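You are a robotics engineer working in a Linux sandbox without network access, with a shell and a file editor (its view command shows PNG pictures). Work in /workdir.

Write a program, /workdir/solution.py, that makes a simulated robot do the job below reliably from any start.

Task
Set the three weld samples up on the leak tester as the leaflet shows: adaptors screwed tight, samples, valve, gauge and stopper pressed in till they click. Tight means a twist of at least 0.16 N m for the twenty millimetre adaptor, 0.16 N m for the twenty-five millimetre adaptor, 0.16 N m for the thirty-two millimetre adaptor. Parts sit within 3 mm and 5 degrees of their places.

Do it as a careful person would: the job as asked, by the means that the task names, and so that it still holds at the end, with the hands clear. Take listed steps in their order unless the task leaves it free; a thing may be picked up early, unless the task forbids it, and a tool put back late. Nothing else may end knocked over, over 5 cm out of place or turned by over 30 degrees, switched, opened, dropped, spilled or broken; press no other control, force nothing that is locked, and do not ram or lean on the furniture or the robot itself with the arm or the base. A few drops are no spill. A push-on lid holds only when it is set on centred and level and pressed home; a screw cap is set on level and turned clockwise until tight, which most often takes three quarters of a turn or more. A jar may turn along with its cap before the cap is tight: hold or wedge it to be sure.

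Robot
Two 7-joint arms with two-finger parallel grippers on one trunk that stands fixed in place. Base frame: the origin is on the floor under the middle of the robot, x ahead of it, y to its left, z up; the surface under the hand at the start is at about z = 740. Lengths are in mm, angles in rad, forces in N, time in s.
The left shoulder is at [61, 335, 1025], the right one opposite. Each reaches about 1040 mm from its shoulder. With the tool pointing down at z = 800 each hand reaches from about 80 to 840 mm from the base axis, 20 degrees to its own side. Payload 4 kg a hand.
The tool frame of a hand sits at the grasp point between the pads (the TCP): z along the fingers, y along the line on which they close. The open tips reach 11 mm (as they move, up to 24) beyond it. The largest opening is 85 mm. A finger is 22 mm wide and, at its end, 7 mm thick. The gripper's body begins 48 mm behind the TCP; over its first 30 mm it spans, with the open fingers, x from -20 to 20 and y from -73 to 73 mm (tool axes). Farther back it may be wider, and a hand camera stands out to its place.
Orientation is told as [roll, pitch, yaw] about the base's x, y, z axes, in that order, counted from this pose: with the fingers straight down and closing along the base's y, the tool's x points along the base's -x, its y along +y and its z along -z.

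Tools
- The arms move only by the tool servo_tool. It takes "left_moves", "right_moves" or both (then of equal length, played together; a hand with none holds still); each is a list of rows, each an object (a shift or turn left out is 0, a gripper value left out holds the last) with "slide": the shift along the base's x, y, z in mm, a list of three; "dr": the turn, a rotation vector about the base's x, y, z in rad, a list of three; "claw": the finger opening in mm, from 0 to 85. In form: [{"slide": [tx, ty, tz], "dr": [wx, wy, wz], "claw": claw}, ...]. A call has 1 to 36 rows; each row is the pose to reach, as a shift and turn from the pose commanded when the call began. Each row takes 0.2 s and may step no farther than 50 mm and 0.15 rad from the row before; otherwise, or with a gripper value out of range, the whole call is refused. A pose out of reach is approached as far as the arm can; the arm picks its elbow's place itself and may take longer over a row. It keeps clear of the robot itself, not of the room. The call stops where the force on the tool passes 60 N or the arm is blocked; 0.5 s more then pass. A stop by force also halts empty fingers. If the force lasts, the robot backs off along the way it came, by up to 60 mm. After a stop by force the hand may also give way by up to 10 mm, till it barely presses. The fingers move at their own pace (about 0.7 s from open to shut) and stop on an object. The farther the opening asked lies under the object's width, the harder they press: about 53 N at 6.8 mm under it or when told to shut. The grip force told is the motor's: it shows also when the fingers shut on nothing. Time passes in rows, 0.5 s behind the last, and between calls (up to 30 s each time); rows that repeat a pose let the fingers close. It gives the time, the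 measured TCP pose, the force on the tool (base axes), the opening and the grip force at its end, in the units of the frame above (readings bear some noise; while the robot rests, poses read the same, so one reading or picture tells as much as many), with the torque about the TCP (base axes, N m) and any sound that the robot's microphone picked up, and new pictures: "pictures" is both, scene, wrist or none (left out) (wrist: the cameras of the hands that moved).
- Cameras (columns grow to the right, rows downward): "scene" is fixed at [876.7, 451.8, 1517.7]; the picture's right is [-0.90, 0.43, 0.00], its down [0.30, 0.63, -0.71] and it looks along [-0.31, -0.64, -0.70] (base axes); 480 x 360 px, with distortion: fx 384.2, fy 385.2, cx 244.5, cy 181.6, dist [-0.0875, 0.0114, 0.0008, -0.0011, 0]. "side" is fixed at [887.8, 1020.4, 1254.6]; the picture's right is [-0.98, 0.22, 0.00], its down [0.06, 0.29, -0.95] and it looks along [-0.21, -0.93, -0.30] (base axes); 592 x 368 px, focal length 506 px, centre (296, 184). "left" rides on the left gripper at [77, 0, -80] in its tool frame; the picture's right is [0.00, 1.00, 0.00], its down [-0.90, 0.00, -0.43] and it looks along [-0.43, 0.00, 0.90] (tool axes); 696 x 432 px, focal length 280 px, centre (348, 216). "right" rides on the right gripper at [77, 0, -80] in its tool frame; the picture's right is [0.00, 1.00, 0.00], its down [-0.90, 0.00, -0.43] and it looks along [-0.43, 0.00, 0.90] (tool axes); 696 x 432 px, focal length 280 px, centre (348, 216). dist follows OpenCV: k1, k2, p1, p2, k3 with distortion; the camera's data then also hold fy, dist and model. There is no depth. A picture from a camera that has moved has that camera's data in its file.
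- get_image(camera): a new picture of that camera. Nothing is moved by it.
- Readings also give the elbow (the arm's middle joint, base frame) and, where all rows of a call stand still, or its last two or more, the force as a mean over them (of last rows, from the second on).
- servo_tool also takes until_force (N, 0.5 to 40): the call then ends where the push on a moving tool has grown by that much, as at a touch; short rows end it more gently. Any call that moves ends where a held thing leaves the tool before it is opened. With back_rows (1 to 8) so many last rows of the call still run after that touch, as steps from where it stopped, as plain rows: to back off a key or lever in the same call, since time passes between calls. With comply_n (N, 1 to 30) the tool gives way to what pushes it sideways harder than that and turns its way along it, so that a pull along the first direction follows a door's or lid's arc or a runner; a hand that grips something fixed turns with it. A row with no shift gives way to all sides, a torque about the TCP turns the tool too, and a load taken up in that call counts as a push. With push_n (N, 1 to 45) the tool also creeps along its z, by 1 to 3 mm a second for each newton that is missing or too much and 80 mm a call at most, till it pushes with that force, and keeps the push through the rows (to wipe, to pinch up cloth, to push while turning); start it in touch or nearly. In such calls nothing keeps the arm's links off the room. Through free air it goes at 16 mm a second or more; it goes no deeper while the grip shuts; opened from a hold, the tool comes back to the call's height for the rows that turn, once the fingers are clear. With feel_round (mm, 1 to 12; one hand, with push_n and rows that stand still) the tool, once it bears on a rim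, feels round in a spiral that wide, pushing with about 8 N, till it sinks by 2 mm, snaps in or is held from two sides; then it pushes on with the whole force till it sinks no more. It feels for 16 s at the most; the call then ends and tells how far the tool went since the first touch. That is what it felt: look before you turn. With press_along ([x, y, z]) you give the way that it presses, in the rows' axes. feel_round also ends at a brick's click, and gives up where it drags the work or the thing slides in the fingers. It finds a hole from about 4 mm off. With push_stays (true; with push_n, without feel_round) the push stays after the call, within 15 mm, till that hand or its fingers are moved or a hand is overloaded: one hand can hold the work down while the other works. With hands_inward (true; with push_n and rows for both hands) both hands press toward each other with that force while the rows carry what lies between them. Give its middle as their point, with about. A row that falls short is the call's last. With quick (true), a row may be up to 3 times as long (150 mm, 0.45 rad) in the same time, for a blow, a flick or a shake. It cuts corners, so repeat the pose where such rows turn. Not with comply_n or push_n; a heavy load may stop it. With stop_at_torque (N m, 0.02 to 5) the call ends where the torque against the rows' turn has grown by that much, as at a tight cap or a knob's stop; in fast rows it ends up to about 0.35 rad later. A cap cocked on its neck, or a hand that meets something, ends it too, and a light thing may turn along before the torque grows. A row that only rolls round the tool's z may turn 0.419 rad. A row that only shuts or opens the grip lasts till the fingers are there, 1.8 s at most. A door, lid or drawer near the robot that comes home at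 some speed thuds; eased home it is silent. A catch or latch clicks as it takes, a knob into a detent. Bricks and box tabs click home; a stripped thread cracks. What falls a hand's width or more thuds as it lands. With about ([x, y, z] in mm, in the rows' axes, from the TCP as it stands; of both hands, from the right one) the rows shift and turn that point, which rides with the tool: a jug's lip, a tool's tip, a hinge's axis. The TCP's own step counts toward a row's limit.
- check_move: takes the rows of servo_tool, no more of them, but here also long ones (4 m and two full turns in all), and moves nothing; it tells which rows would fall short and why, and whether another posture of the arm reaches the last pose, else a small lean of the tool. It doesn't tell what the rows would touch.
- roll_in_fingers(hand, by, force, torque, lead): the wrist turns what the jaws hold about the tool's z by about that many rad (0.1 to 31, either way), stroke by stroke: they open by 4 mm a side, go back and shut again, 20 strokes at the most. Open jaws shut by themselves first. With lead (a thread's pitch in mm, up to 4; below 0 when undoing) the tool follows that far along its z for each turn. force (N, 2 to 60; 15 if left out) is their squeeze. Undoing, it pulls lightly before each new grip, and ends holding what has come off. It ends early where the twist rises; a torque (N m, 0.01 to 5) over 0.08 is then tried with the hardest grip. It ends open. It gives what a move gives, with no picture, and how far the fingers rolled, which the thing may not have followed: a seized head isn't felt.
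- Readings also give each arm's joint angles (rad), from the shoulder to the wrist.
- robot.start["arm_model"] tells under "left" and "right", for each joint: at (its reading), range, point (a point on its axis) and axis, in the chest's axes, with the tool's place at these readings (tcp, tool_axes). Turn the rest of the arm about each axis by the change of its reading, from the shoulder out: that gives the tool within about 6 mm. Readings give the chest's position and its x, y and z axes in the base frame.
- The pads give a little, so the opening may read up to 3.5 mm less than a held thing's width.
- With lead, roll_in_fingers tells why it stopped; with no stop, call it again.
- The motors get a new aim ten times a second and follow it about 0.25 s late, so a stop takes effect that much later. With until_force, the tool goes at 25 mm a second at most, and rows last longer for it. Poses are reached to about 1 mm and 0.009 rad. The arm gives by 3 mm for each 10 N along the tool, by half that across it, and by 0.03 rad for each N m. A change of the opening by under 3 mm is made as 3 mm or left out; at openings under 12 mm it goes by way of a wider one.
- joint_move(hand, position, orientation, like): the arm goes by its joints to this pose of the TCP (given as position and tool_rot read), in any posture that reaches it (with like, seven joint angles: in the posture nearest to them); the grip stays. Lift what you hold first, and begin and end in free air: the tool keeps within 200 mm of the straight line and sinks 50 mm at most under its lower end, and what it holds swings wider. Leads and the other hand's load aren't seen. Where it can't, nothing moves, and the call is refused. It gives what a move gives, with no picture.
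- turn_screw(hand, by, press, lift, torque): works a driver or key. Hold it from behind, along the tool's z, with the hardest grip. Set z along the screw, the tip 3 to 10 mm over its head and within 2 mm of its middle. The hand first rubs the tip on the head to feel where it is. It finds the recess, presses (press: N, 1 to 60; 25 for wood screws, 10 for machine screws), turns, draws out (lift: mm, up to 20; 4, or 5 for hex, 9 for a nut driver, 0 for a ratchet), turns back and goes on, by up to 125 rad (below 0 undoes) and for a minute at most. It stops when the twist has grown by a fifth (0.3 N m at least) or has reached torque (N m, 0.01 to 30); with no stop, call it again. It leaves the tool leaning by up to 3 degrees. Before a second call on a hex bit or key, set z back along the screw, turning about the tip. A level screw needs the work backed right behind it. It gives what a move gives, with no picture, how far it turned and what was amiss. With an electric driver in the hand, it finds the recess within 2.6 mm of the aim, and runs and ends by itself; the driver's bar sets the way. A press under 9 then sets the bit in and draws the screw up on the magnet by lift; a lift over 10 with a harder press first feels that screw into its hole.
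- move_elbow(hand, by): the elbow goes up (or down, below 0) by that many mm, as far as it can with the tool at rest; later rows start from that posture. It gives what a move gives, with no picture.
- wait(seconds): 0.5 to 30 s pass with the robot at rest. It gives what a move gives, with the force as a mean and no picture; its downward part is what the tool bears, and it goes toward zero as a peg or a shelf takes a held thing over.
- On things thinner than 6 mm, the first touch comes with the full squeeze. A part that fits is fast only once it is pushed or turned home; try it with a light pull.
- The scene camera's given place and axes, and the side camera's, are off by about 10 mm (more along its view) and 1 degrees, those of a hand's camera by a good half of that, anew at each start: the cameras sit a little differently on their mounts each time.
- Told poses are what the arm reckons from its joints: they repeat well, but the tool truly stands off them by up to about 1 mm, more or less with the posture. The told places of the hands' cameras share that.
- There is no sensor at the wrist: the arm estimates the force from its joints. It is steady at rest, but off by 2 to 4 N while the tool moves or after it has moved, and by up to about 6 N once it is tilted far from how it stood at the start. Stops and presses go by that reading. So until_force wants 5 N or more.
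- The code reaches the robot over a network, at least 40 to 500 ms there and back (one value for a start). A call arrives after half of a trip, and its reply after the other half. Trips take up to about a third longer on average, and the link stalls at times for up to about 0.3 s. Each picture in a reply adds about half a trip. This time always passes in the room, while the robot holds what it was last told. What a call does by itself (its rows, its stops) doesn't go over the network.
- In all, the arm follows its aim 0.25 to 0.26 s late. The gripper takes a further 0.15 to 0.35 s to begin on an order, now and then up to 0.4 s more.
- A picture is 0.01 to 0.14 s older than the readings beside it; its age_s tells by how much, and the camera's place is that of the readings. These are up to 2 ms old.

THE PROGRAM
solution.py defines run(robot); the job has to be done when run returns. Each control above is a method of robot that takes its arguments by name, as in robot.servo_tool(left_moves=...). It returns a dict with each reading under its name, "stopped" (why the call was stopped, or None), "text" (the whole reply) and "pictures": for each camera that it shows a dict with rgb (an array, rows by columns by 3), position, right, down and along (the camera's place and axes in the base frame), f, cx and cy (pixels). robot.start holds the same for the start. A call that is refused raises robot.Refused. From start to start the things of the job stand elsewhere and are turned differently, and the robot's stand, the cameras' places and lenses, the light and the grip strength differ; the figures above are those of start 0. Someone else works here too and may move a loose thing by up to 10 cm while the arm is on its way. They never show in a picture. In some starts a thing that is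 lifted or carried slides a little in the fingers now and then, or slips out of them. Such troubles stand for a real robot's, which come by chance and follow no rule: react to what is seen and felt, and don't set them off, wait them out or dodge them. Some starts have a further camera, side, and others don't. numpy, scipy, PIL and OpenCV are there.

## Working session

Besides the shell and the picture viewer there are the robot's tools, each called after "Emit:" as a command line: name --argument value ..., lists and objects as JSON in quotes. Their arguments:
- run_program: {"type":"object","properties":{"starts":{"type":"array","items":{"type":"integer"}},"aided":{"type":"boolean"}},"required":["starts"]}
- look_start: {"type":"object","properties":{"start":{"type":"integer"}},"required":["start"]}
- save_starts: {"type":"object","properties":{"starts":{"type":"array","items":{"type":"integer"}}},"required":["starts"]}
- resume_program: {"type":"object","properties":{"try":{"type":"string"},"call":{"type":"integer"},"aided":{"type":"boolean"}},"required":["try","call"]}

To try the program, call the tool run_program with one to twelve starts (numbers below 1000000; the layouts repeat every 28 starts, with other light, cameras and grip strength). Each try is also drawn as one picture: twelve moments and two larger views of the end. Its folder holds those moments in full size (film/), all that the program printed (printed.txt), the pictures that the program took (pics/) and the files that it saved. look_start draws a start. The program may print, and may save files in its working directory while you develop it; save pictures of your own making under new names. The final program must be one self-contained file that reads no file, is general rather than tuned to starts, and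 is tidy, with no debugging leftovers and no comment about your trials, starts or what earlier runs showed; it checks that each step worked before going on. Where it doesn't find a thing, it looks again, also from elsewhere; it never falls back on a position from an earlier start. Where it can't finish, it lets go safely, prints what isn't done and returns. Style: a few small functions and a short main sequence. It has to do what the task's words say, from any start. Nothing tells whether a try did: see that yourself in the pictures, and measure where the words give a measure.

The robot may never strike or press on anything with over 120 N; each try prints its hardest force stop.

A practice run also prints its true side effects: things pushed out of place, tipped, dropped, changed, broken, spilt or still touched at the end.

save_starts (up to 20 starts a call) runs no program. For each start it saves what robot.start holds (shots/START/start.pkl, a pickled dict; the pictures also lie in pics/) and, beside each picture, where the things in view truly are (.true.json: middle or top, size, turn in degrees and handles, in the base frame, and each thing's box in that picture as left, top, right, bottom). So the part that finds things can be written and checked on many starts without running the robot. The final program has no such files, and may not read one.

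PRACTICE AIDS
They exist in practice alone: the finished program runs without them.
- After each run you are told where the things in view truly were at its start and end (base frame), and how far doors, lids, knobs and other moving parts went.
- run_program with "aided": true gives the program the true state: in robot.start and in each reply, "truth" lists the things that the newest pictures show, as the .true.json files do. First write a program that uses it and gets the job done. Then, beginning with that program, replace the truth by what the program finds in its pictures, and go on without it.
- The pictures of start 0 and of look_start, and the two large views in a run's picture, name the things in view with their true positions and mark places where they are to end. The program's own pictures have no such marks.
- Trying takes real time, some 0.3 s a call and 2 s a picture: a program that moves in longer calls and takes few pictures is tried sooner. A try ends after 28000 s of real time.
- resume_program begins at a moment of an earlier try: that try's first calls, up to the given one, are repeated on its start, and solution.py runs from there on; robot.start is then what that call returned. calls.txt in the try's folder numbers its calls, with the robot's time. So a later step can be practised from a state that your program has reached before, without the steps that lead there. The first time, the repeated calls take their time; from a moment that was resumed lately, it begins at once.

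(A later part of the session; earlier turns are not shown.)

Emit:
run_program --starts '[1001,1003,1005,1007,1009,1011,1013,1015,1017,1019,1021,1023]'

```text
start 1001: the program ran to its end; ended at 1118 s after 378 calls; force stops 0; side effects: none; picture: runs/031_start1001/film.png
truly, at the start (base frame, mm): twenty millimetre adaptor middle [277.0, 574.0, 756.0], turned -87.0 degrees; twenty millimetre weld sample middle [253.0, 381.0, 754.0], turned 110.0 degrees; bleed valve middle [508.0, 228.0, 755.0], turned -10.0 degrees; twenty-five millimetre adaptor middle [345.0, 419.0, 756.0], turned -44.0 degrees; twenty-five millimetre weld sample middle [415.0, 614.0, 756.0], turned 111.0 degrees; pressure gauge middle [369.0, 254.0, 756.0], turned -18.0 degrees; thirty-two millimetre adaptor middle [551.0, 752.0, 756.0], turned -83.0 degrees; thirty-two millimetre weld sample middle [347.0, 546.0, 760.0], turned 161.0 degrees; blanking stopper middle [277.0, 274.0, 760.0], turned 168.0 degrees; leaflet middle [626.0, 397.0, 873.0], turned -87.0 degrees
truly, at the end (base frame, mm): twenty millimetre adaptor middle [420.0, 515.0, 790.0], turned -125.0 degrees; twenty millimetre weld sample middle [420.0, 515.0, 830.0], turned 124.0 degrees; bleed valve middle [420.0, 515.0, 890.0], turned 109.0 degrees; twenty-five millimetre adaptor middle [420.0, 425.0, 790.0], turned -46.0 degrees; twenty-five millimetre weld sample middle [420.0, 425.0, 836.0], turned 94.0 degrees; pressure gauge middle [420.0, 425.0, 913.0], turned -90.0 degrees; thirty-two millimetre adaptor middle [420.0, 335.0, 790.0], turned -33.0 degrees; thirty-two millimetre weld sample middle [420.0, 335.0, 833.0], turned -106.0 degrees; blanking stopper middle [420.0, 335.0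, 887.0], turned 130.0 degrees
Setback at 77 s: the 25 mm adaptor isn't where it was

start 1003: the program ran to its end; ended at 1266 s after 454 calls; force stops 0; side effects: none; picture: runs/031_start1003/film.png
truly, at the start (base frame, mm): twenty millimetre adaptor middle [409.0, 84.0, 756.0], turned 177.0 degrees; twenty millimetre weld sample middle [572.0, 139.0, 754.0], turned 105.0 degrees; bleed valve middle [428.0, -170.0, 755.0], turned -39.0 degrees; twenty-five millimetre adaptor middle [792.0, 337.0, 756.0], turned -166.0 degrees; twenty-five millimetre weld sample middle [701.0, 172.0, 756.0], turned 121.0 degrees; pressure gauge middle [526.0, -263.0, 755.0], turned -60.0 degrees; thirty-two millimetre adaptor middle [646.0, -69.0, 756.0], turned -149.0 degrees; thirty-two millimetre weld sample middle [813.0, 136.0, 759.0], turned 49.0 degrees; blanking stopper middle [467.0, -11.0, 760.0], turned 90.0 degrees; leaflet middle [790.0, -118.0, 873.0], turned -135.0 degrees
truly, at the end (base frame, mm): twenty millimetre adaptor middle [697.0, 102.0, 790.0], turned -116.0 degrees; twenty millimetre weld sample middle [697.0, 102.0, 830.0], turned 118.0 degrees; bleed valve middle [696.0, 102.0, 889.0], turned -48.0 degrees; twenty-five millimetre adaptor middle [633.0, 39.0, 790.0], turned 28.0 degrees; twenty-five millimetre weld sample middle [633.0, 39.0, 836.0], turned 72.0 degrees; pressure gauge middle [633.0, 39.0, 913.0], turned -135.0 degrees; thirty-two millimetre adaptor middle [569.0, -25.0, 790.0], turned -89.0 degrees; thirty-two millimetre weld sample middle [569.0, -25.0, 833.0], turned -35.0 degrees; blanking stopper middle [569.0, -25.0, 887.0], turned 55.0 degrees
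Setback at 431 s: the valve isn't where it was

start 1005: the program ran to its end; ended at 1083 s after 420 calls; force stops 0; side effects: none; picture: runs/031_start1005/film.png
truly, at the start (base frame, mm): twenty millimetre adaptor middle [537.0, -215.0, 756.0], turned 86.0 degrees; twenty millimetre weld sample middle [622.0, 245.0, 753.0], turned 135.0 degrees; bleed valve middle [398.0, -123.0, 755.0], turned 58.0 degrees; twenty-five millimetre adaptor middle [536.0, 158.0, 756.0], turned 123.0 degrees; twenty-five millimetre weld sample middle [712.0, 330.0, 756.0], turned 101.0 degrees; pressure gauge middle [486.0, 100.0, 755.0], turned -130.0 degrees; thirty-two millimetre adaptor middle [795.0, 100.0, 756.0], turned -167.0 degrees; thirty-two millimetre weld sample middle [784.0, 215.0, 759.0], turned 22.0 degrees; blanking stopper middle [677.0, -17.0, 760.0], turned 156.0 degrees
truly, at the end (base frame, mm): twenty millimetre adaptor middle [732.0, 138.0, 790.0], turned 131.0 degrees; twenty millimetre weld sample middle [732.0, 138.0, 830.0], turned 93.0 degrees; bleed valve middle [731.0, 137.0, 890.0], turned 105.0 degrees; twenty-five millimetre adaptor middle [668.0, 74.0, 790.0], turned 66.0 degrees; twenty-five millimetre weld sample middle [668.0, 74.0, 836.0], turned 75.0 degrees; pressure gauge middle [668.0, 74.0, 913.0], turned -135.0 degrees; thirty-two millimetre adaptor middle [605.0, 10.0, 790.0], turned -129.0 degrees; thirty-two millimetre weld sample middle [605.0, 10.0, 833.0], turned 176.0 degrees; blanking stopper middle [605.0, 10.0, 887.0], turned 94.0 degrees; leaflet middle [852.0, -59.0, 873.0], turned -133.0 degrees
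Setback at 226 s: the 32 mm adaptor doesn't go in

start 1007: the program ran to its end; ended at 2977 s after 982 calls; force stops 0; side effects: lt pipe25 on the floor; picture: runs/031_start1007/film.png
truly, at the start (base frame, mm): twenty millimetre adaptor middle [331.0, 260.0, 756.0], turned 78.0 degrees; twenty millimetre weld sample middle [636.0, 666.0, 754.0], turned 9.0 degrees; bleed valve middle [321.0, 427.0, 755.0], turned 69.0 degrees; twenty-five millimetre adaptor middle [519.0, 410.0, 756.0], turned -43.0 degrees; twenty-five millimetre weld sample middle [329.0, 743.0, 755.0], turned 161.0 degrees; pressure gauge middle [633.0, 98.0, 755.0], turned -146.0 degrees; thirty-two millimetre adaptor middle [545.0, 499.0, 756.0], turned -6.0 degrees; thirty-two millimetre weld sample middle [360.0, 526.0, 760.0], turned 44.0 degrees; blanking stopper middle [542.0, 306.0, 760.0], turned -11.0 degrees; leaflet middle [692.0, 375.0, 873.0], turned -90.0 degrees
truly, at the end (base frame, mm): twenty millimetre adaptor middle [470.0, 465.0, 790.0], turned 9.0 degrees; twenty millimetre weld sample middle [470.0, 465.0, 830.0], turned 118.0 degrees; bleed valve middle [357.0, 524.0, 755.0], turned -146.0 degrees; twenty-five millimetre adaptor middle [470.0, 375.0, 790.0], turned -5.0 degrees; twenty-five millimetre weld sample middle [588.0, 1157.0, 16.0], turned 105.0 degrees; pressure gauge middle [379.0, 46.0, 755.0], turned 61.0 degrees; thirty-two millimetre adaptor middle [470.0, 285.0, 790.0], turned -99.0 degrees; thirty-two millimetre weld sample middle [470.0, 285.0, 833.0], turned 78.0 degrees; blanking stopper middle [542.0, 306.0, 760.0], turned -11.0 degrees
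Setback at 286 s: the 25 mm adaptor isn't where it was
Setback at 567 s: the left hand fell short: stopped in row 5 (left hand): the held thing left the tool; the commanded pose is now the measured one
Setback at 833 s: found no way to take the 25 mm sample
Setback at 934 s: found no way to take the 25 mm sample
Setback at 1033 s: found no way to take the 25 mm sample
Setback at 1128 s: found no way to take the 25 mm sample
Setback at 1241 s: found no way to take the 25 mm sample
Setback at 1335 s: found no way to take the 25 mm sample
Setback at 1452 s: found no way to take the 25 mm sample
Setback at 1563 s: found no way to take the 25 mm sample
Setback at 1668 s: found no way to take the 25 mm sample
Setback at 1760 s: found no way to take the 25 mm sample
Setback at 1862 s: found no way to take the 25 mm sample
Setback at 2012 s: found no way to take the 25 mm sample
Setback at 2116 s: found no way to take the 25 mm sample
Setback at 2226 s: found no way to take the 25 mm sample
Setback at 2324 s: found no way to take the 25 mm sample
Setback at 2442 s: found no way to take the 25 mm sample
Setback at 2550 s: found no way to take the 25 mm sample
Setback at 2655 s: found no way to take the 25 mm sample
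Setback at 2770 s: found no way to take the 25 mm sample
Setback at 2880 s: found no way to take the 25 mm sample
Setback at 2969 s: found no way to take the 25 mm sample
Not done: 25 mm sample, valve, gauge, stopper

start 1009: the program ran to its end; ended at 1183 s after 409 calls; force stops 0; side effects: none; picture: runs/031_start1009/film.png
truly, at the start (base frame, mm): twenty millimetre adaptor middle [313.0, -239.0, 756.0], turned -178.0 degrees; twenty millimetre weld sample middle [656.0, 114.0, 754.0], turned 1.0 degrees; bleed valve middle [756.0, -115.0, 755.0], turned -162.0 degrees; twenty-five millimetre adaptor middle [492.0, 6.0, 756.0], turned -47.0 degrees; twenty-five millimetre weld sample middle [781.0, 235.0, 756.0], turned 35.0 degrees; pressure gauge middle [523.0, -252.0, 755.0], turned -162.0 degrees; thirty-two millimetre adaptor middle [452.0, -121.0, 756.0], turned -35.0 degrees; thirty-two millimetre weld sample middle [604.0, 11.0, 759.0], turned 68.0 degrees; blanking stopper middle [422.0, -55.0, 760.0], turned -49.0 degrees; leaflet middle [776.0, -270.0, 873.0], turned -136.0 degrees
truly, at the end (base frame, mm): twenty millimetre adaptor middle [696.0, -39.0, 790.0], turned 2.0 degrees; twenty millimetre weld sample middle [696.0, -39.0, 830.0], turned 134.0 degrees; bleed valve middle [696.0, -39.0, 889.0], turned 11.0 degrees; twenty-five millimetre adaptor middle [633.0, -103.0, 790.0], turned 94.0 degrees; twenty-five millimetre weld sample middle [633.0, -103.0, 836.0], turned 102.0 degrees; pressure gauge middle [633.0, -103.0, 913.0], turned -135.0 degrees; thirty-two millimetre adaptor middle [569.0, -166.0, 790.0], turned -84.0 degrees; thirty-two millimetre weld sample middle [569.0, -166.0, 833.0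], turned -103.0 degrees; blanking stopper middle [569.0, -166.0, 887.0], turned -15.0 degrees; leaflet middle [776.0, -270.0, 873.0], turned -136.0 degrees
Setback at 80 s: the 25 mm adaptor isn't where it was

start 1011: the program ran to its end; ended at 1297 s after 456 calls; force stops 0; side effects: none; picture: runs/031_start1011/film.png
truly, at the start (base frame, mm): twenty millimetre adaptor middle [668.0, 173.0, 756.0], turned 55.0 degrees; twenty millimetre weld sample middle [826.0, 73.0, 753.0], turned 121.0 degrees; bleed valve middle [477.0, -249.0, 755.0], turned -175.0 degrees; twenty-five millimetre adaptor middle [804.0, 104.0, 756.0], turned 153.0 degrees; twenty-five millimetre weld sample middle [533.0, 158.0, 756.0], turned 165.0 degrees; pressure gauge middle [744.0, 28.0, 755.0], turned -55.0 degrees; thirty-two millimetre adaptor middle [627.0, 222.0, 756.0], turned -51.0 degrees; thirty-two millimetre weld sample middle [575.0, 58.0, 760.0], turned 172.0 degrees; blanking stopper middle [472.0, 74.0, 760.0], turned -2.0 degrees; leaflet middle [811.0, -101.0, 873.0], turned -134.0 degrees
truly, at the end (base frame, mm): twenty millimetre adaptor middle [697.0, 103.0, 790.0], turned 149.0 degrees; twenty millimetre weld sample middle [697.0, 103.0, 830.0], turned 133.0 degrees; bleed valve middle [697.0, 103.0, 889.0], turned 150.0 degrees; twenty-five millimetre adaptor middle [633.0, 39.0, 790.0], turned 102.0 degrees; twenty-five millimetre weld sample middle [633.0, 39.0, 836.0], turned -36.0 degrees; pressure gauge middle [633.0, 39.0, 913.0], turned -135.0 degrees; thirty-two millimetre adaptor middle [569.0, -25.0, 790.0], turned 160.0 degrees; thirty-two millimetre weld sample middle [569.0, -25.0, 833.0], turned -101.0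 degrees; blanking stopper middle [569.0, -25.0, 887.0], turned 19.0 degrees
Setback at 111 s: the 25 mm adaptor doesn't go in
Setback at 724 s: the left hand fell short: stopped in row 7 (left hand): the held thing left the tool; the commanded pose is now the measured one

start 1013: the program ran to its end; ended at 1337 s after 485 calls; force stops 0; side effects: none; picture: runs/031_start1013/film.png
truly, at the start (base frame, mm): twenty millimetre adaptor middle [603.0, 233.0, 756.0], turned -75.0 degrees; twenty millimetre weld sample middle [535.0, 152.0, 754.0], turned -17.0 degrees; bleed valve middle [344.0, -100.0, 755.0], turned 150.0 degrees; twenty-five millimetre adaptor middle [411.0, 27.0, 756.0], turned -109.0 degrees; twenty-five millimetre weld sample middle [477.0, 86.0, 756.0], turned -12.0 degrees; pressure gauge middle [551.0, 39.0, 755.0], turned 144.0 degrees; thirty-two millimetre adaptor middle [493.0, -70.0, 756.0], turned -139.0 degrees; thirty-two millimetre weld sample middle [948.0, 120.0, 759.0], turned 24.0 degrees; blanking stopper middle [510.0, -246.0, 760.0], turned 56.0 degrees; leaflet middle [752.0, -111.0, 873.0], turned -129.0 degrees
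truly, at the end (base frame, mm): twenty millimetre adaptor middle [697.0, 102.0, 790.0], turned -38.0 degrees; twenty millimetre weld sample middle [697.0, 102.0, 830.0], turned 90.0 degrees; bleed valve middle [697.0, 102.0, 889.0], turned 131.0 degrees; twenty-five millimetre adaptor middle [633.0, 39.0, 790.0], turned 174.0 degrees; twenty-five millimetre weld sample middle [633.0, 39.0, 836.0], turned 78.0 degrees; pressure gauge middle [633.0, 39.0, 913.0], turned -135.0 degrees; thirty-two millimetre adaptor middle [569.0, -25.0, 790.0], turned 12.0 degrees; thirty-two millimetre weld sample middle [569.0, -25.0, 833.0], turned -172.0 degrees; blanking stopper middle [569.0, -25.0, 887.0], turned 111.0 degrees; leaflet middle [752.0, -111.0, 873.0], turned -129.0 degrees
Setback at 274 s: the left hand fell short: stopped in row 4 (left hand): the held thing left the tool; the commanded pose is now the measured one
Setback at 341 s: the left hand fell short: stopped in row 10 (left hand): the held thing left the tool; the commanded pose is now the measured one
Setback at 1093 s: the left hand fell short: stopped in row 4 (left hand): the held thing left the tool; the commanded pose is now the measured one

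start 1015: the program ran to its end; ended at 3082 s after 1134 calls; force stops 0; side effects: none; picture: runs/031_start1015/film.png
truly, at the start (base frame, mm): twenty millimetre adaptor middle [425.0, -231.0, 756.0], turned 73.0 degrees; twenty millimetre weld sample middle [970.0, 79.0, 754.0], turned 52.0 degrees; bleed valve middle [575.0, -167.0, 755.0], turned 174.0 degrees; twenty-five millimetre adaptor middle [637.0, 152.0, 756.0], turned -156.0 degrees; twenty-five millimetre weld sample middle [569.0, 22.0, 756.0], turned -149.0 degrees; pressure gauge middle [539.0, 115.0, 755.0], turned 12.0 degrees; thirty-two millimetre adaptor middle [507.0, -5.0, 756.0], turned -4.0 degrees; thirty-two millimetre weld sample middle [691.0, 263.0, 759.0], turned 102.0 degrees; blanking stopper middle [417.0, -17.0, 760.0], turned -140.0 degrees; leaflet middle [795.0, -169.0, 873.0], turned -132.0 degrees
truly, at the end (base frame, mm): twenty millimetre adaptor middle [732.0, 67.0, 790.0], turned -137.0 degrees; twenty millimetre weld sample middle [732.0, 67.0, 830.0], turned 87.0 degrees; bleed valve middle [732.0, 67.0, 889.0], turned -151.0 degrees; twenty-five millimetre adaptor middle [668.0, 3.0, 790.0], turned -135.0 degrees; twenty-five millimetre weld sample middle [668.0, 3.0, 836.0], turned 122.0 degrees; pressure gauge middle [641.0, -25.0, 906.0], turned 135.0 degrees; thirty-two millimetre adaptor middle [605.0, -60.0, 790.0], turned 97.0 degrees; thirty-two millimetre weld sample middle [605.0, -60.0, 833.0], turned -160.0 degrees; blanking stopper middle [605.0, -60.0, 887.0], turned 97.0 degrees
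Setback at 716 s: the 20 mm sample doesn't click
Setback at 1032 s: the right hand fell short: stopped in row 5 (right hand): the held thing left the tool; the commanded pose is now the measured one
Setback at 1232 s: the left hand fell short: stopped in row 4 (left hand): the held thing left the tool; the commanded pose is now the measured one
Setback at 1399 s: found no way to take the gauge
Setback at 1471 s: the right hand fell short: None
Setback at 1563 s: found no way to take the gauge
Setback at 1662 s: found no way to take the gauge
Setback at 1775 s: found no way to take the gauge
Setback at 1883 s: found no way to take the gauge
Setback at 1987 s: found no way to take the gauge
Setback at 2078 s: found no way to take the gauge
Setback at 2176 s: found no way to take the gauge
Setback at 2265 s: found no way to take the gauge
Setback at 2363 s: found no way to take the gauge
Setback at 2449 s: found no way to take the gauge
Setback at 2536 s: found no way to take the gauge
Setback at 2608 s: found no way to take the gauge
Setback at 2710 s: found no way to take the gauge
Setback at 2790 s: found no way to take the gauge
Setback at 2889 s: found no way to take the gauge
Setback at 2985 s: found no way to take the gauge
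Setback at 3075 s: found no way to take the gauge
Not done: gauge

start 1017: the program ran to its end; ended at 976 s after 378 calls; force stops 0; side effects: none; picture: runs/031_start1017/film.png
truly, at the start (base frame, mm): twenty millimetre adaptor middle [272.0, 526.0, 756.0], turned 14.0 degrees; twenty millimetre weld sample middle [469.0, 402.0, 782.0], turned 93.0 degrees; bleed valve middle [240.0, 263.0, 755.0], turned 18.0 degrees; twenty-five millimetre adaptor middle [480.0, 272.0, 756.0], turned 174.0 degrees; twenty-five millimetre weld sample middle [277.0, 445.0, 756.0], turned 148.0 degrees; pressure gauge middle [323.0, 247.0, 755.0], turned 64.0 degrees; thirty-two millimetre adaptor middle [403.0, 758.0, 756.0], turned 166.0 degrees; thirty-two millimetre weld sample middle [275.0, 746.0, 759.0], turned -62.0 degrees; blanking stopper middle [242.0, 320.0, 760.0], turned -84.0 degrees; leaflet middle [620.0, 431.0, 873.0], turned -90.0 degrees
truly, at the end (base frame, mm): twenty millimetre adaptor middle [420.0, 515.0, 790.0], turned -166.0 degrees; twenty millimetre weld sample middle [420.0, 515.0, 830.0], turned 11.0 degrees; bleed valve middle [420.0, 515.0, 889.0], turned 147.0 degrees; twenty-five millimetre adaptor middle [420.0, 425.0, 790.0], turned 9.0 degrees; twenty-five millimetre weld sample middle [420.0, 425.0, 836.0], turned -72.0 degrees; pressure gauge middle [420.0, 425.0, 913.0], turned -89.0 degrees; thirty-two millimetre adaptor middle [420.0, 335.0, 790.0], turned -5.0 degrees; thirty-two millimetre weld sample middle [420.0, 335.0, 833.0], turned -91.0 degrees; blanking stopper middle [420.0, 335.0, 887.0], turned -168.0 degrees; leaflet middle [620.0, 431.0, 873.0], turned -90.0 degrees

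start 1019: the program ran to its end; ended at 1365 s after 444 calls; force stops 0; side effects: none; picture: runs/031_start1019/film.png
truly, at the start (base frame, mm): twenty millimetre adaptor middle [601.0, 135.0, 756.0], turned -32.0 degrees; twenty millimetre weld sample middle [738.0, 139.0, 758.0], turned 139.0 degrees; bleed valve middle [380.0, -142.0, 755.0], turned 45.0 degrees; twenty-five millimetre adaptor middle [940.0, 113.0, 756.0], turned 28.0 degrees; twenty-five millimetre weld sample middle [610.0, 266.0, 756.0], turned 11.0 degrees; pressure gauge middle [490.0, 38.0, 755.0], turned 126.0 degrees; thirty-two millimetre adaptor middle [504.0, 145.0, 756.0], turned 137.0 degrees; thirty-two millimetre weld sample middle [711.0, 47.0, 759.0], turned 49.0 degrees; blanking stopper middle [522.0, -251.0, 760.0], turned 29.0 degrees; leaflet middle [774.0, -104.0, 873.0], turned -133.0 degrees
truly, at the end (base frame, mm): twenty millimetre adaptor middle [697.0, 103.0, 790.0], turned 57.0 degrees; twenty millimetre weld sample middle [697.0, 103.0, 830.0], turned -19.0 degrees; bleed valve middle [696.0, 102.0, 889.0], turned 105.0 degrees; twenty-five millimetre adaptor middle [633.0, 39.0, 790.0], turned 126.0 degrees; twenty-five millimetre weld sample middle [633.0, 39.0, 836.0], turned -150.0 degrees; pressure gauge middle [633.0, 39.0, 913.0], turned -135.0 degrees; thirty-two millimetre adaptor middle [569.0, -25.0, 790.0], turned 138.0 degrees; thirty-two millimetre weld sample middle [569.0, -25.0, 833.0], turned 139.0 degrees; blanking stopper middle [569.0, -25.0, 887.0], turned 119.0 degrees
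Setback at 72 s: the left hand fell short: stopped in row 4 (left hand): the held thing left the tool; the commanded pose is now the measured one

start 1021: the program ran to its end; ended at 978 s after 337 calls; force stops 0; side effects: none; picture: runs/031_start1021/film.png
truly, at the start (base frame, mm): twenty millimetre adaptor middle [351.0, -244.0, 756.0], turned 168.0 degrees; twenty millimetre weld sample middle [425.0, 130.0, 754.0], turned 170.0 degrees; bleed valve middle [420.0, 33.0, 755.0], turned 123.0 degrees; twenty-five millimetre adaptor middle [347.0, -15.0, 756.0], turned 53.0 degrees; twenty-five millimetre weld sample middle [585.0, 232.0, 756.0], turned 37.0 degrees; pressure gauge middle [552.0, -81.0, 756.0], turned -69.0 degrees; thirty-two millimetre adaptor middle [445.0, -97.0, 756.0], turned 66.0 degrees; thirty-two millimetre weld sample middle [393.0, 221.0, 759.0], turned 164.0 degrees; blanking stopper middle [645.0, -249.0, 760.0], turned 15.0 degrees; leaflet middle [742.0, 75.0, 873.0], turned -90.0 degrees
truly, at the end (base frame, mm): twenty millimetre adaptor middle [520.0, 165.0, 790.0], turned -114.0 degrees; twenty millimetre weld sample middle [520.0, 165.0, 830.0], turned 119.0 degrees; bleed valve middle [520.0, 165.0, 889.0], turned 90.0 degrees; twenty-five millimetre adaptor middle [520.0, 75.0, 790.0], turned -121.0 degrees; twenty-five millimetre weld sample middle [520.0, 75.0, 836.0], turned 84.0 degrees; pressure gauge middle [520.0, 75.0, 913.0], turned -90.0 degrees; thirty-two millimetre adaptor middle [520.0, -15.0, 790.0], turned -57.0 degrees; thirty-two millimetre weld sample middle [520.0, -15.0, 833.0], turned -120.0 degrees; blanking stopper middle [520.0, -15.0, 887.0], turned 157.0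 degrees; leaflet middle [742.0, 75.0, 873.0], turned -90.0 degrees

start 1023: the program ran to its end; ended at 1113 s after 362 calls; force stops 0; side effects: none; picture: runs/031_start1023/film.png
truly, at the start (base frame, mm): twenty millimetre adaptor middle [425.0, -105.0, 756.0], turned 133.0 degrees; twenty millimetre weld sample middle [427.0, 63.0, 754.0], turned -43.0 degrees; bleed valve middle [346.0, -81.0, 755.0], turned 22.0 degrees; twenty-five millimetre adaptor middle [347.0, 23.0, 756.0], turned 113.0 degrees; twenty-five millimetre weld sample middle [712.0, 235.0, 756.0], turned 172.0 degrees; pressure gauge middle [578.0, -142.0, 755.0], turned 146.0 degrees; thirty-two millimetre adaptor middle [387.0, -191.0, 756.0], turned 63.0 degrees; thirty-two millimetre weld sample middle [600.0, 78.0, 760.0], turned 17.0 degrees; blanking stopper middle [491.0, -197.0, 760.0], turned -80.0 degrees; leaflet middle [742.0, -25.0, 873.0], turned -90.0 degrees
truly, at the end (base frame, mm): twenty millimetre adaptor middle [520.0, 65.0, 790.0], turned -125.0 degrees; twenty millimetre weld sample middle [520.0, 65.0, 830.0], turned 91.0 degrees; bleed valve middle [520.0, 65.0, 889.0], turned 89.0 degrees; twenty-five millimetre adaptor middle [520.0, -25.0, 790.0], turned 34.0 degrees; twenty-five millimetre weld sample middle [520.0, -25.0, 836.0], turned 99.0 degrees; pressure gauge middle [520.0, -25.0, 913.0], turned -90.0 degrees; thirty-two millimetre adaptor middle [520.0, -115.0, 790.0], turned 151.0 degrees; thirty-two millimetre weld sample middle [520.0, -115.0, 833.0], turned -132.0 degrees; blanking stopper middle [520.0, -115.0, 887.0], turned 178.0 degrees; leaflet middle [742.0, -25.0, 873.0], turned -90.0 degrees
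```

```bash
cd /workdir; ls; ls runs | tail -30; ls runs/031_start1007 runs/031_start1007/film; wc -l src/*.py
```

```text
dev
pics
runs
shots
solution.py
src
start0
026_start49
026_start56
026_start84
027_start56
028_start35
029_start56
030_start112
030_start140
030_start50
030_start51
030_start52
030_start53
030_start54
030_start55
030_start58
030_start59
030_start60
030_start73
031_start1001
031_start1003
031_start1005
031_start1007
031_start1009
031_start1011
031_start1013
031_start1015
031_start1017
031_start1019
031_start1021
031_start1023
runs/031_start1007:
calls.txt
film
film.png
pics
printed.txt
solution.py

runs/031_start1007/film:
00_0s.png
01_57s.png
02_149s.png
03_245s.png
04_426s.png
05_669s.png
06_1032s.png
07_1275s.png
08_1576s.png
09_1939s.png
10_2525s.png
11_2977s.png
  180 src/a_geometry.py
  171 src/b_models.py
  253 src/c_vision.py
  198 src/d_arm.py
  161 src/e_cell.py
  200 src/f_plan.py
  338 src/g_job.py
 1501 total
```

```bash
cd /workdir; cat src/g_job.py
```

```text
# ---------------------------------------------------------------- handling a part

DOWN = [0.0, 0.0, -1.0]
PITCH, THREAD = 2.0, 6.5  # an adaptor's lead per turn, and how far it travels till it is tight
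FIRM = 0.3  # N m: the 0.16 that an adaptor needs, and what the reading may be off


def travel(cell, arm, goal, body, *without, claw=None):
    obstacles = cell.obstacles(*without) + cell.other(arm).solids
    for give in (0, 1):
        way = arm.route(arm.pose, arm.angles, goal, obstacles, body, give)
        if way:
            return arm.run(way[0], claw)
    raise Setback(f"the {arm.side} hand has no free way")


def apart(part, one, other):
    return norm(carry(one, part.skin) - carry(other, part.skin), axis=1).max()


def descend(arm, goal):
    """Lower the hand toward the goal till it touches something; tell how far over the goal it stays."""
    for force in (6, 7):
        if arm.pose[2, 3] > goal[2, 3] + 1.5:
            arm.move(goal, until_force=force)
            show("descend", arm, goal)  # DEV
    return arm.pose[2, 3] - goal[2, 3]


def approach(cell, move):
    """Bring the open fingers over the part; if it lies loose, see from there where exactly."""
    arm, part, known = move.arm, move.part, move.part.pose
    travel(cell, arm, shift(Z, HOVER) @ known @ move.hold, move.grip.hand, claw=move.grip.opening)
    view = None if part.in_mouth else cell.photo(arm)
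    if view and view.shows(carry(known, part.skin), cell.scenery(part)).mean() > 0.3:
        loose = (part, frame(part.middle), [5, 5, 0, 0, 0, 0.15])
        quality = fit([part], [view], cell.scenery(part), [loose], (16, 10, 6, 4, 3, 2))
        print("  again", round(quality, 2), round(apart(part, known, part.pose), 1), view.shows(carry(known, part.skin), cell.scenery(part)).mean().round(2))  # DEV
        keep("again", cell, arm, part, known)  # DEV
        if quality < 0.12 or apart(part, known, part.pose) > 12:
            raise Setback(f"the {part.name} isn't where it was")
    arm.move(shift(Z, 35) @ part.pose @ move.hold)


def holding(move):
    return abs(move.arm.gap - move.grip.width) < 4


def shut(move):
    move.arm.servo([{"claw": move.grip.width - 8}])
    if not holding(move):
        raise Setback(f"the fingers don't hold the {move.part.name}")


def pick(cell, move):
    approach(cell, move)
    if descend(move.arm, move.part.pose @ move.hold) > 3:
        raise Setback(f"the fingers met something on their way to the {move.part.name}")
    shut(move)


def take_to_goal(cell, move, height, set_down):
    """Carry the part to this height over its goal and set it down there; failing that, put it back."""
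    arm, part = move.arm, move.part
    try:
        travel(cell, arm, shift(Z, height) @ move.goal @ move.hold, laden(move), part)
        if not holding(move):
            raise Setback(f"the {part.name} has slipped out of the fingers")
        set_down(move)
    except Setback:
        if holding(move):
            with suppress(Setback):
                travel(cell, arm, shift(Z, 25) @ part.pose @ move.hold, laden(move), part)
            descend(arm, shift(Z, TABLE_HEIGHT - arm.pose[2, 3]) @ arm.pose)
        raise


def let_go(cell):
    """Open the fingers, wider if they catch on something, and take the hand up and away."""
    arm = cell.arm
    for wider in (0, 12):
        if arm.gap < arm.opening + wider - 2:
            arm.servo([{"claw": min(arm.opening + wider, 85)}])
        if arm.pose[2, 3] > TABLE_HEIGHT + 260 or not arm.move(shift(Z, 35) @ arm.pose, until_force=10)["stopped"]:
            break
        print("CAUGHT", arm.read("force"))  # DEV
    cell.withdraw(arm)


def enter(move):
    """Lower the part into its base's mouth, feeling for it if it comes down on the rim."""
    arm, goal = move.arm, move.goal @ move.hold
    if descend(arm, goal) > ENTERED:
        arm.servo([{}], push_n=10, press_along=DOWN, feel_round=5)
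        show("feel", arm, goal)  # DEV
    x, y, z = place_of(arm.pose - goal)
    if z > ENTERED or np.hypot(x, y) > 5.5:
        arm.servo([{"slide": [0, 0, 20]}, {"slide": [0, 0, 40]}])
        raise Setback(f"the {move.part.name} doesn't go in")


def free_rows(cell, move, path):
    """How many rows of a path with the part in its base's mouth the arm can play."""
    arm = move.arm
    room = clearance(carry(path, move.grip.hand), cell.obstacles(move.part) + cell.other(arm).solids)
    free = path[:np.cumprod(np.isfinite(arm.strain(path)) & (room > 1.5)).sum()]
    trace = arm.follow(arm.angles, free, cell.obstacles())
    return max([row + 1 for row, joints in enumerate(trace) if arm.at_ease(joints)], default=1)


def swivel(cell, move):
    """Turn the part to its goal without taking it out of its base's mouth; tell whether the arm could."""
    arm, axis = move.arm, move.part.seat
    short = turn_of(move.goal @ inv(move.part.pose))[2]
    for angle in (short, short - np.copysign(2 * PI, short)):
        path = axis @ spin(Z, np.linspace(0, angle, int(abs(angle) / 0.13) + 2)) @ inv(axis) @ arm.pose
        if free_rows(cell, move, path) == len(path):
            arm.run(path)
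            show(f"swivelled {angle:.1f}", arm, move.goal @ move.hold)  # DEV
            return True
    return False


def stroke(cell, move, way, height, **options):
    """Turn the hand about the adaptor's axis as far as it can; tell how far it did."""
    arm, axis = move.arm, move.part.seat
    start = turn_of(inv(axis) @ arm.pose @ inv(move.hold))[2]
    angles = way * 0.14 * np.arange(0.5, 36)
    heights = np.maximum(height + np.minimum(angles, 0) * PITCH / (2 * PI), 0)
    path = axis @ spin(Z, start + angles) @ shift(Z, heights) @ move.hold
    arm.play(path[:free_rows(cell, move, path)], **options)
    return (way * (turn_of(inv(axis) @ arm.pose @ inv(move.hold))[2] - start) + 0.5) % (2 * PI) - 0.5


def tighten(move, idle):
    """Twist on by a little, harder each time, and let go; gives the twist that the adaptor bore."""
    arm, axis, most = move.arm, move.part.seat, idle
    for angle in (0.06, 0.09, 0.12):
        if most - idle < 0.6:
            arm.move(axis @ spin(Z, -angle) @ inv(axis) @ arm.pose)
            most = max(most, arm.read("torque")[2])
    arm.servo([{"claw": move.grip.opening}])
    print("   twist", idle, most, arm.read("torque")[2], arm.link.reading.get("heard", ""))  # DEV
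    return most - (idle + arm.read("torque")[2]) / 2


def screw(cell, move):
    """Turn the adaptor clockwise, stroke by stroke, till it is down and bears a firm twist.

    A twist that is only just firm is tried a second time."""
    arm, left, twists = move.arm, np.clip((move.arm.pose - move.goal @ move.hold)[2, 3], 0, THREAD), [0]
    for _ in range(25):
        idle, turned = arm.read("torque")[2], stroke(cell, move, -1, max(left, 0), stop_at_torque=0.45)
        left -= turned * PITCH / (2 * PI)
        show(f"turn {turned:.2f} {left:.1f}", arm, move.goal @ move.hold)  # DEV
        if left > (2 if arm.link.reading["stopped"] else -2):
            arm.servo([{"claw": move.grip.opening}])
        else:
            twists.append(tighten(move, idle))
            if twists[-1] > 1.5 * FIRM or np.mean(twists[-2:]) > FIRM:
                return
        if left < -9:
            break
        stroke(cell, move, 1, max(left, 0))
        shut(move)
    raise Setback(f"the {move.part.name} doesn't get tight")


def push(arm, spot, forces, until_click=False):
    """Push down with one force after the other, keeping over the spot while the arm gives sideways."""
    clicks, aside, give = arm.link.clicks, np.zeros(3), np.zeros(3)
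    for force in forces:
        rows = [{"slide": (share * (-give * force - aside)).tolist()} for share in (0.4, 0.7, 0.9, 1, 1, 1, 1)]
        stopped = arm.servo(rows, push_n=force, press_along=DOWN)["stopped"]
        show(f"push {force}", arm, spot)  # DEV
        if stopped or (until_click and arm.link.clicks > clicks):
            break
        aside = -give * force
        give = give + 0.7 * place_of(arm.pose - spot) * [1, 1, 0] / force


def wiggle(arm, force, width):
    """Rock the part under the finger tips in a spiral, out and in again, to free it if it is canted."""
    share = np.linspace(0, 1, 36)
    path = place_of(spin(Z, 6 * PI * share) @ shift(X, width * np.sin(PI * share)))
    arm.servo([{"slide": point.tolist()} for point in path], push_n=force, press_along=DOWN)
    show(f"wiggle {force}", arm)  # DEV


def fit_part(cell, move):
    """Screw an adaptor on; set another part in its base's mouth, and seat it with a push."""
    part, clicks = move.part, cell.link.clicks
    pick(cell, move)
    if not part.in_mouth or (isinstance(part, Gauge) and not swivel(cell, move)):
        take_to_goal(cell, move, part.depth + 14, enter)
    part.pose = move.goal
    if isinstance(part, Adaptor):
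        screw(cell, move)
        part.done = True
    elif not isinstance(part, Gauge) or move.goal[:3, 0] @ cell.tester.pose[:3, 0] < -0.99:
        push(move.arm, move.goal @ move.hold, (9, 16, 24, 32, 2) if part.ready else (9, 16, 2))
        show("seated", move.arm, move.goal @ move.hold)  # DEV
        part.done, part.ready = cell.link.clicks > clicks, True
    let_go(cell)


def press_part(cell, move):
    """Press the part down with the finger tips, ever harder, till it clicks."""
    arm, part, clicks = move.arm, move.part, cell.link.clicks
    part.ready, top = False, part.pose @ move.hold
    approach(cell, move)
    for width, force, shove in ((0, 0, 0), (5, 24, 3), (7, 32, 6)):
        descend(arm, top)
        if width:
            push(arm, top, (10, 17, force))
            wiggle(arm, force, width)
        if cell.link.clicks == clicks:
            push(arm, top, (10, 17, 24, 31, 38, 45), until_click=True)
        if shove and cell.link.clicks == clicks:
            arm.servo([{"slide": [0, 0, -shove]}] * 3)
            show("shove", arm)  # DEV
        part.done, sunk = cell.link.clicks > clicks, top[2, 3] - arm.pose[2, 3]
        arm.servo([{"slide": [0, 0, 45]}])
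        if part.done:
            return let_go(cell)
        if sunk > ENTERED:
            break
        if isinstance(part, Stopper) and sunk > 1.8:  # its ends look alike, but the wrong one goes in deeper
            part.pose = part.pose @ shift(Z, part.length - 3) @ spin(Y, PI)
            return let_go(cell)
        arm.move(shift(Z, 20) @ top)
    raise Setback(f"the {part.name} doesn't click")


def clear_part(cell, move):
    """Put the part down where it will be handier to take."""
    pick(cell, move)
    take_to_goal(cell, move, 20, lambda move: descend(move.arm, shift(Z, -3) @ move.goal @ move.hold))
    move.part.pose = move.goal
    let_go(cell)


def drag_part(cell, move):
    """Drag the part along under the finger tips, and see where it has got to."""
    arm, part, way = move.arm, move.part, place_of(move.goal) - place_of(move.part.pose)
    approach(cell, move)
    descend(arm, shift(Z, -4) @ part.pose @ move.hold)
    arm.servo([{}] * 3, push_n=6, press_along=DOWN)
    rows = [{"slide": (share * way).tolist()} for share in np.linspace(0, 1, int(norm(way) / 3) + 1)]
    arm.servo(rows, push_n=6, press_along=DOWN)
    show(f"dragged {way}", arm, move.goal @ move.hold)  # DEV
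    arm.move(shift(Z, 20) @ arm.pose)
    let_go(cell)
    cell.survey(arm)


# ---------------------------------------------------------------- the job

def attempt(cell, part, planner, action):
    """Do with the part what the planner finds, or change to the arm that it needs; tell whether either."""
    move = part.pose is not None and planner(cell, part)
    if move and move.arm is not cell.arm:
        cell.work_with(move.arm)
        if not move.arm.calibrated:
            cell.survey(move.arm)
    elif move:
        print(f"{cell.link.reading['t']:.0f}", action.__name__, part.name, move.arm.side, move.grip.width, round(move.cost, 1), np.degrees(np.arccos(-np.array([part.pose @ move.hold, move.goal @ move.hold])[:, 2, 2].clip(-1, 1))).round())  # DEV
        tool = part.pose @ move.hold
        try:
            action(cell, move)
        except Setback:
            part.failures.append((move.arm, tool))
            raise
    return bool(move)


def shift_part(cell, part):
    """Take the part to a handier place, or else drag it; tell whether there was a way."""
    shifted = part.shifts < 12 and (attempt(cell, part, plan_clearing, clear_part)
                                    or attempt(cell, part, plan_dragging, drag_part))
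    part.shifts += shifted
    return shifted


def make_room(cell):
    """Bring out the parts that the standing samples would shut in."""
    for part in cell.steps[1] + cell.steps[2]:
        while not part.done and part.pose is not None and shut_in(cell, part):
            if not shift_part(cell, part):
                break


def do_step(cell, step):
    for _ in range(25):
        waiting = [part for part in step if not part.done and part.base.done]
        if not waiting:
            return
        if not (any(attempt(cell, part, plan_pressing, press_part) for part in waiting)
                or any(attempt(cell, part, plan_fitting, fit_part) for part in waiting)
                or any(shift_part(cell, part) for part in waiting)):
            break
    raise Setback("found no way to take the " + " or the ".join(part.name for part in waiting))


def work_round(cell):
    """Look the table over, and do the first step that isn't done; tell whether there was one."""
    lost = cell.views and any(part.pose is None for part in cell.parts)
    cell.survey(cell.other(cell.arm) if lost else cell.arm)
    for step in cell.steps:
        if not all(part.done for part in step):
            if step is cell.steps[1]:
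                make_room(cell)
            do_step(cell, step)
            return True
    return False


def show(tag, arm, goal=None):  # DEV
    r = arm.link.reading  # DEV
    print(" ", tag, r["t"], place_of(arm.pose) - (0 if goal is None else place_of(goal)), "F", arm.read("force"), "T", arm.read("torque")[2], "gap", arm.gap, r[arm.side + "_grip_force"], (r["stopped"] or "")[17:50], r.get("heard", ""))  # DEV


def keep(tag, cell, arm, part, pose):  # DEV
    import pickle  # DEV
    pickle.dump((tag, cell.link.reading["t"], arm.side, cell.parts.index(part), pose, cell.tester.pose, cell.leaflet.pose, [p.pose for p in cell.parts], arm.mount.pose), open("kept.pkl", "ab"))  # DEV


def run(robot):
    cell = Cell(robot)
    for _ in range(24):
        try:
            if not work_round(cell):
                return
        except Setback as setback:
            print(f"Setback at {cell.link.reading['t']:.0f} s: {setback}")
            with suppress(Setback):
                let_go(cell)
    print("Not done:", ", ".join(part.name for part in cell.parts if not part.done) or "the last look")
```

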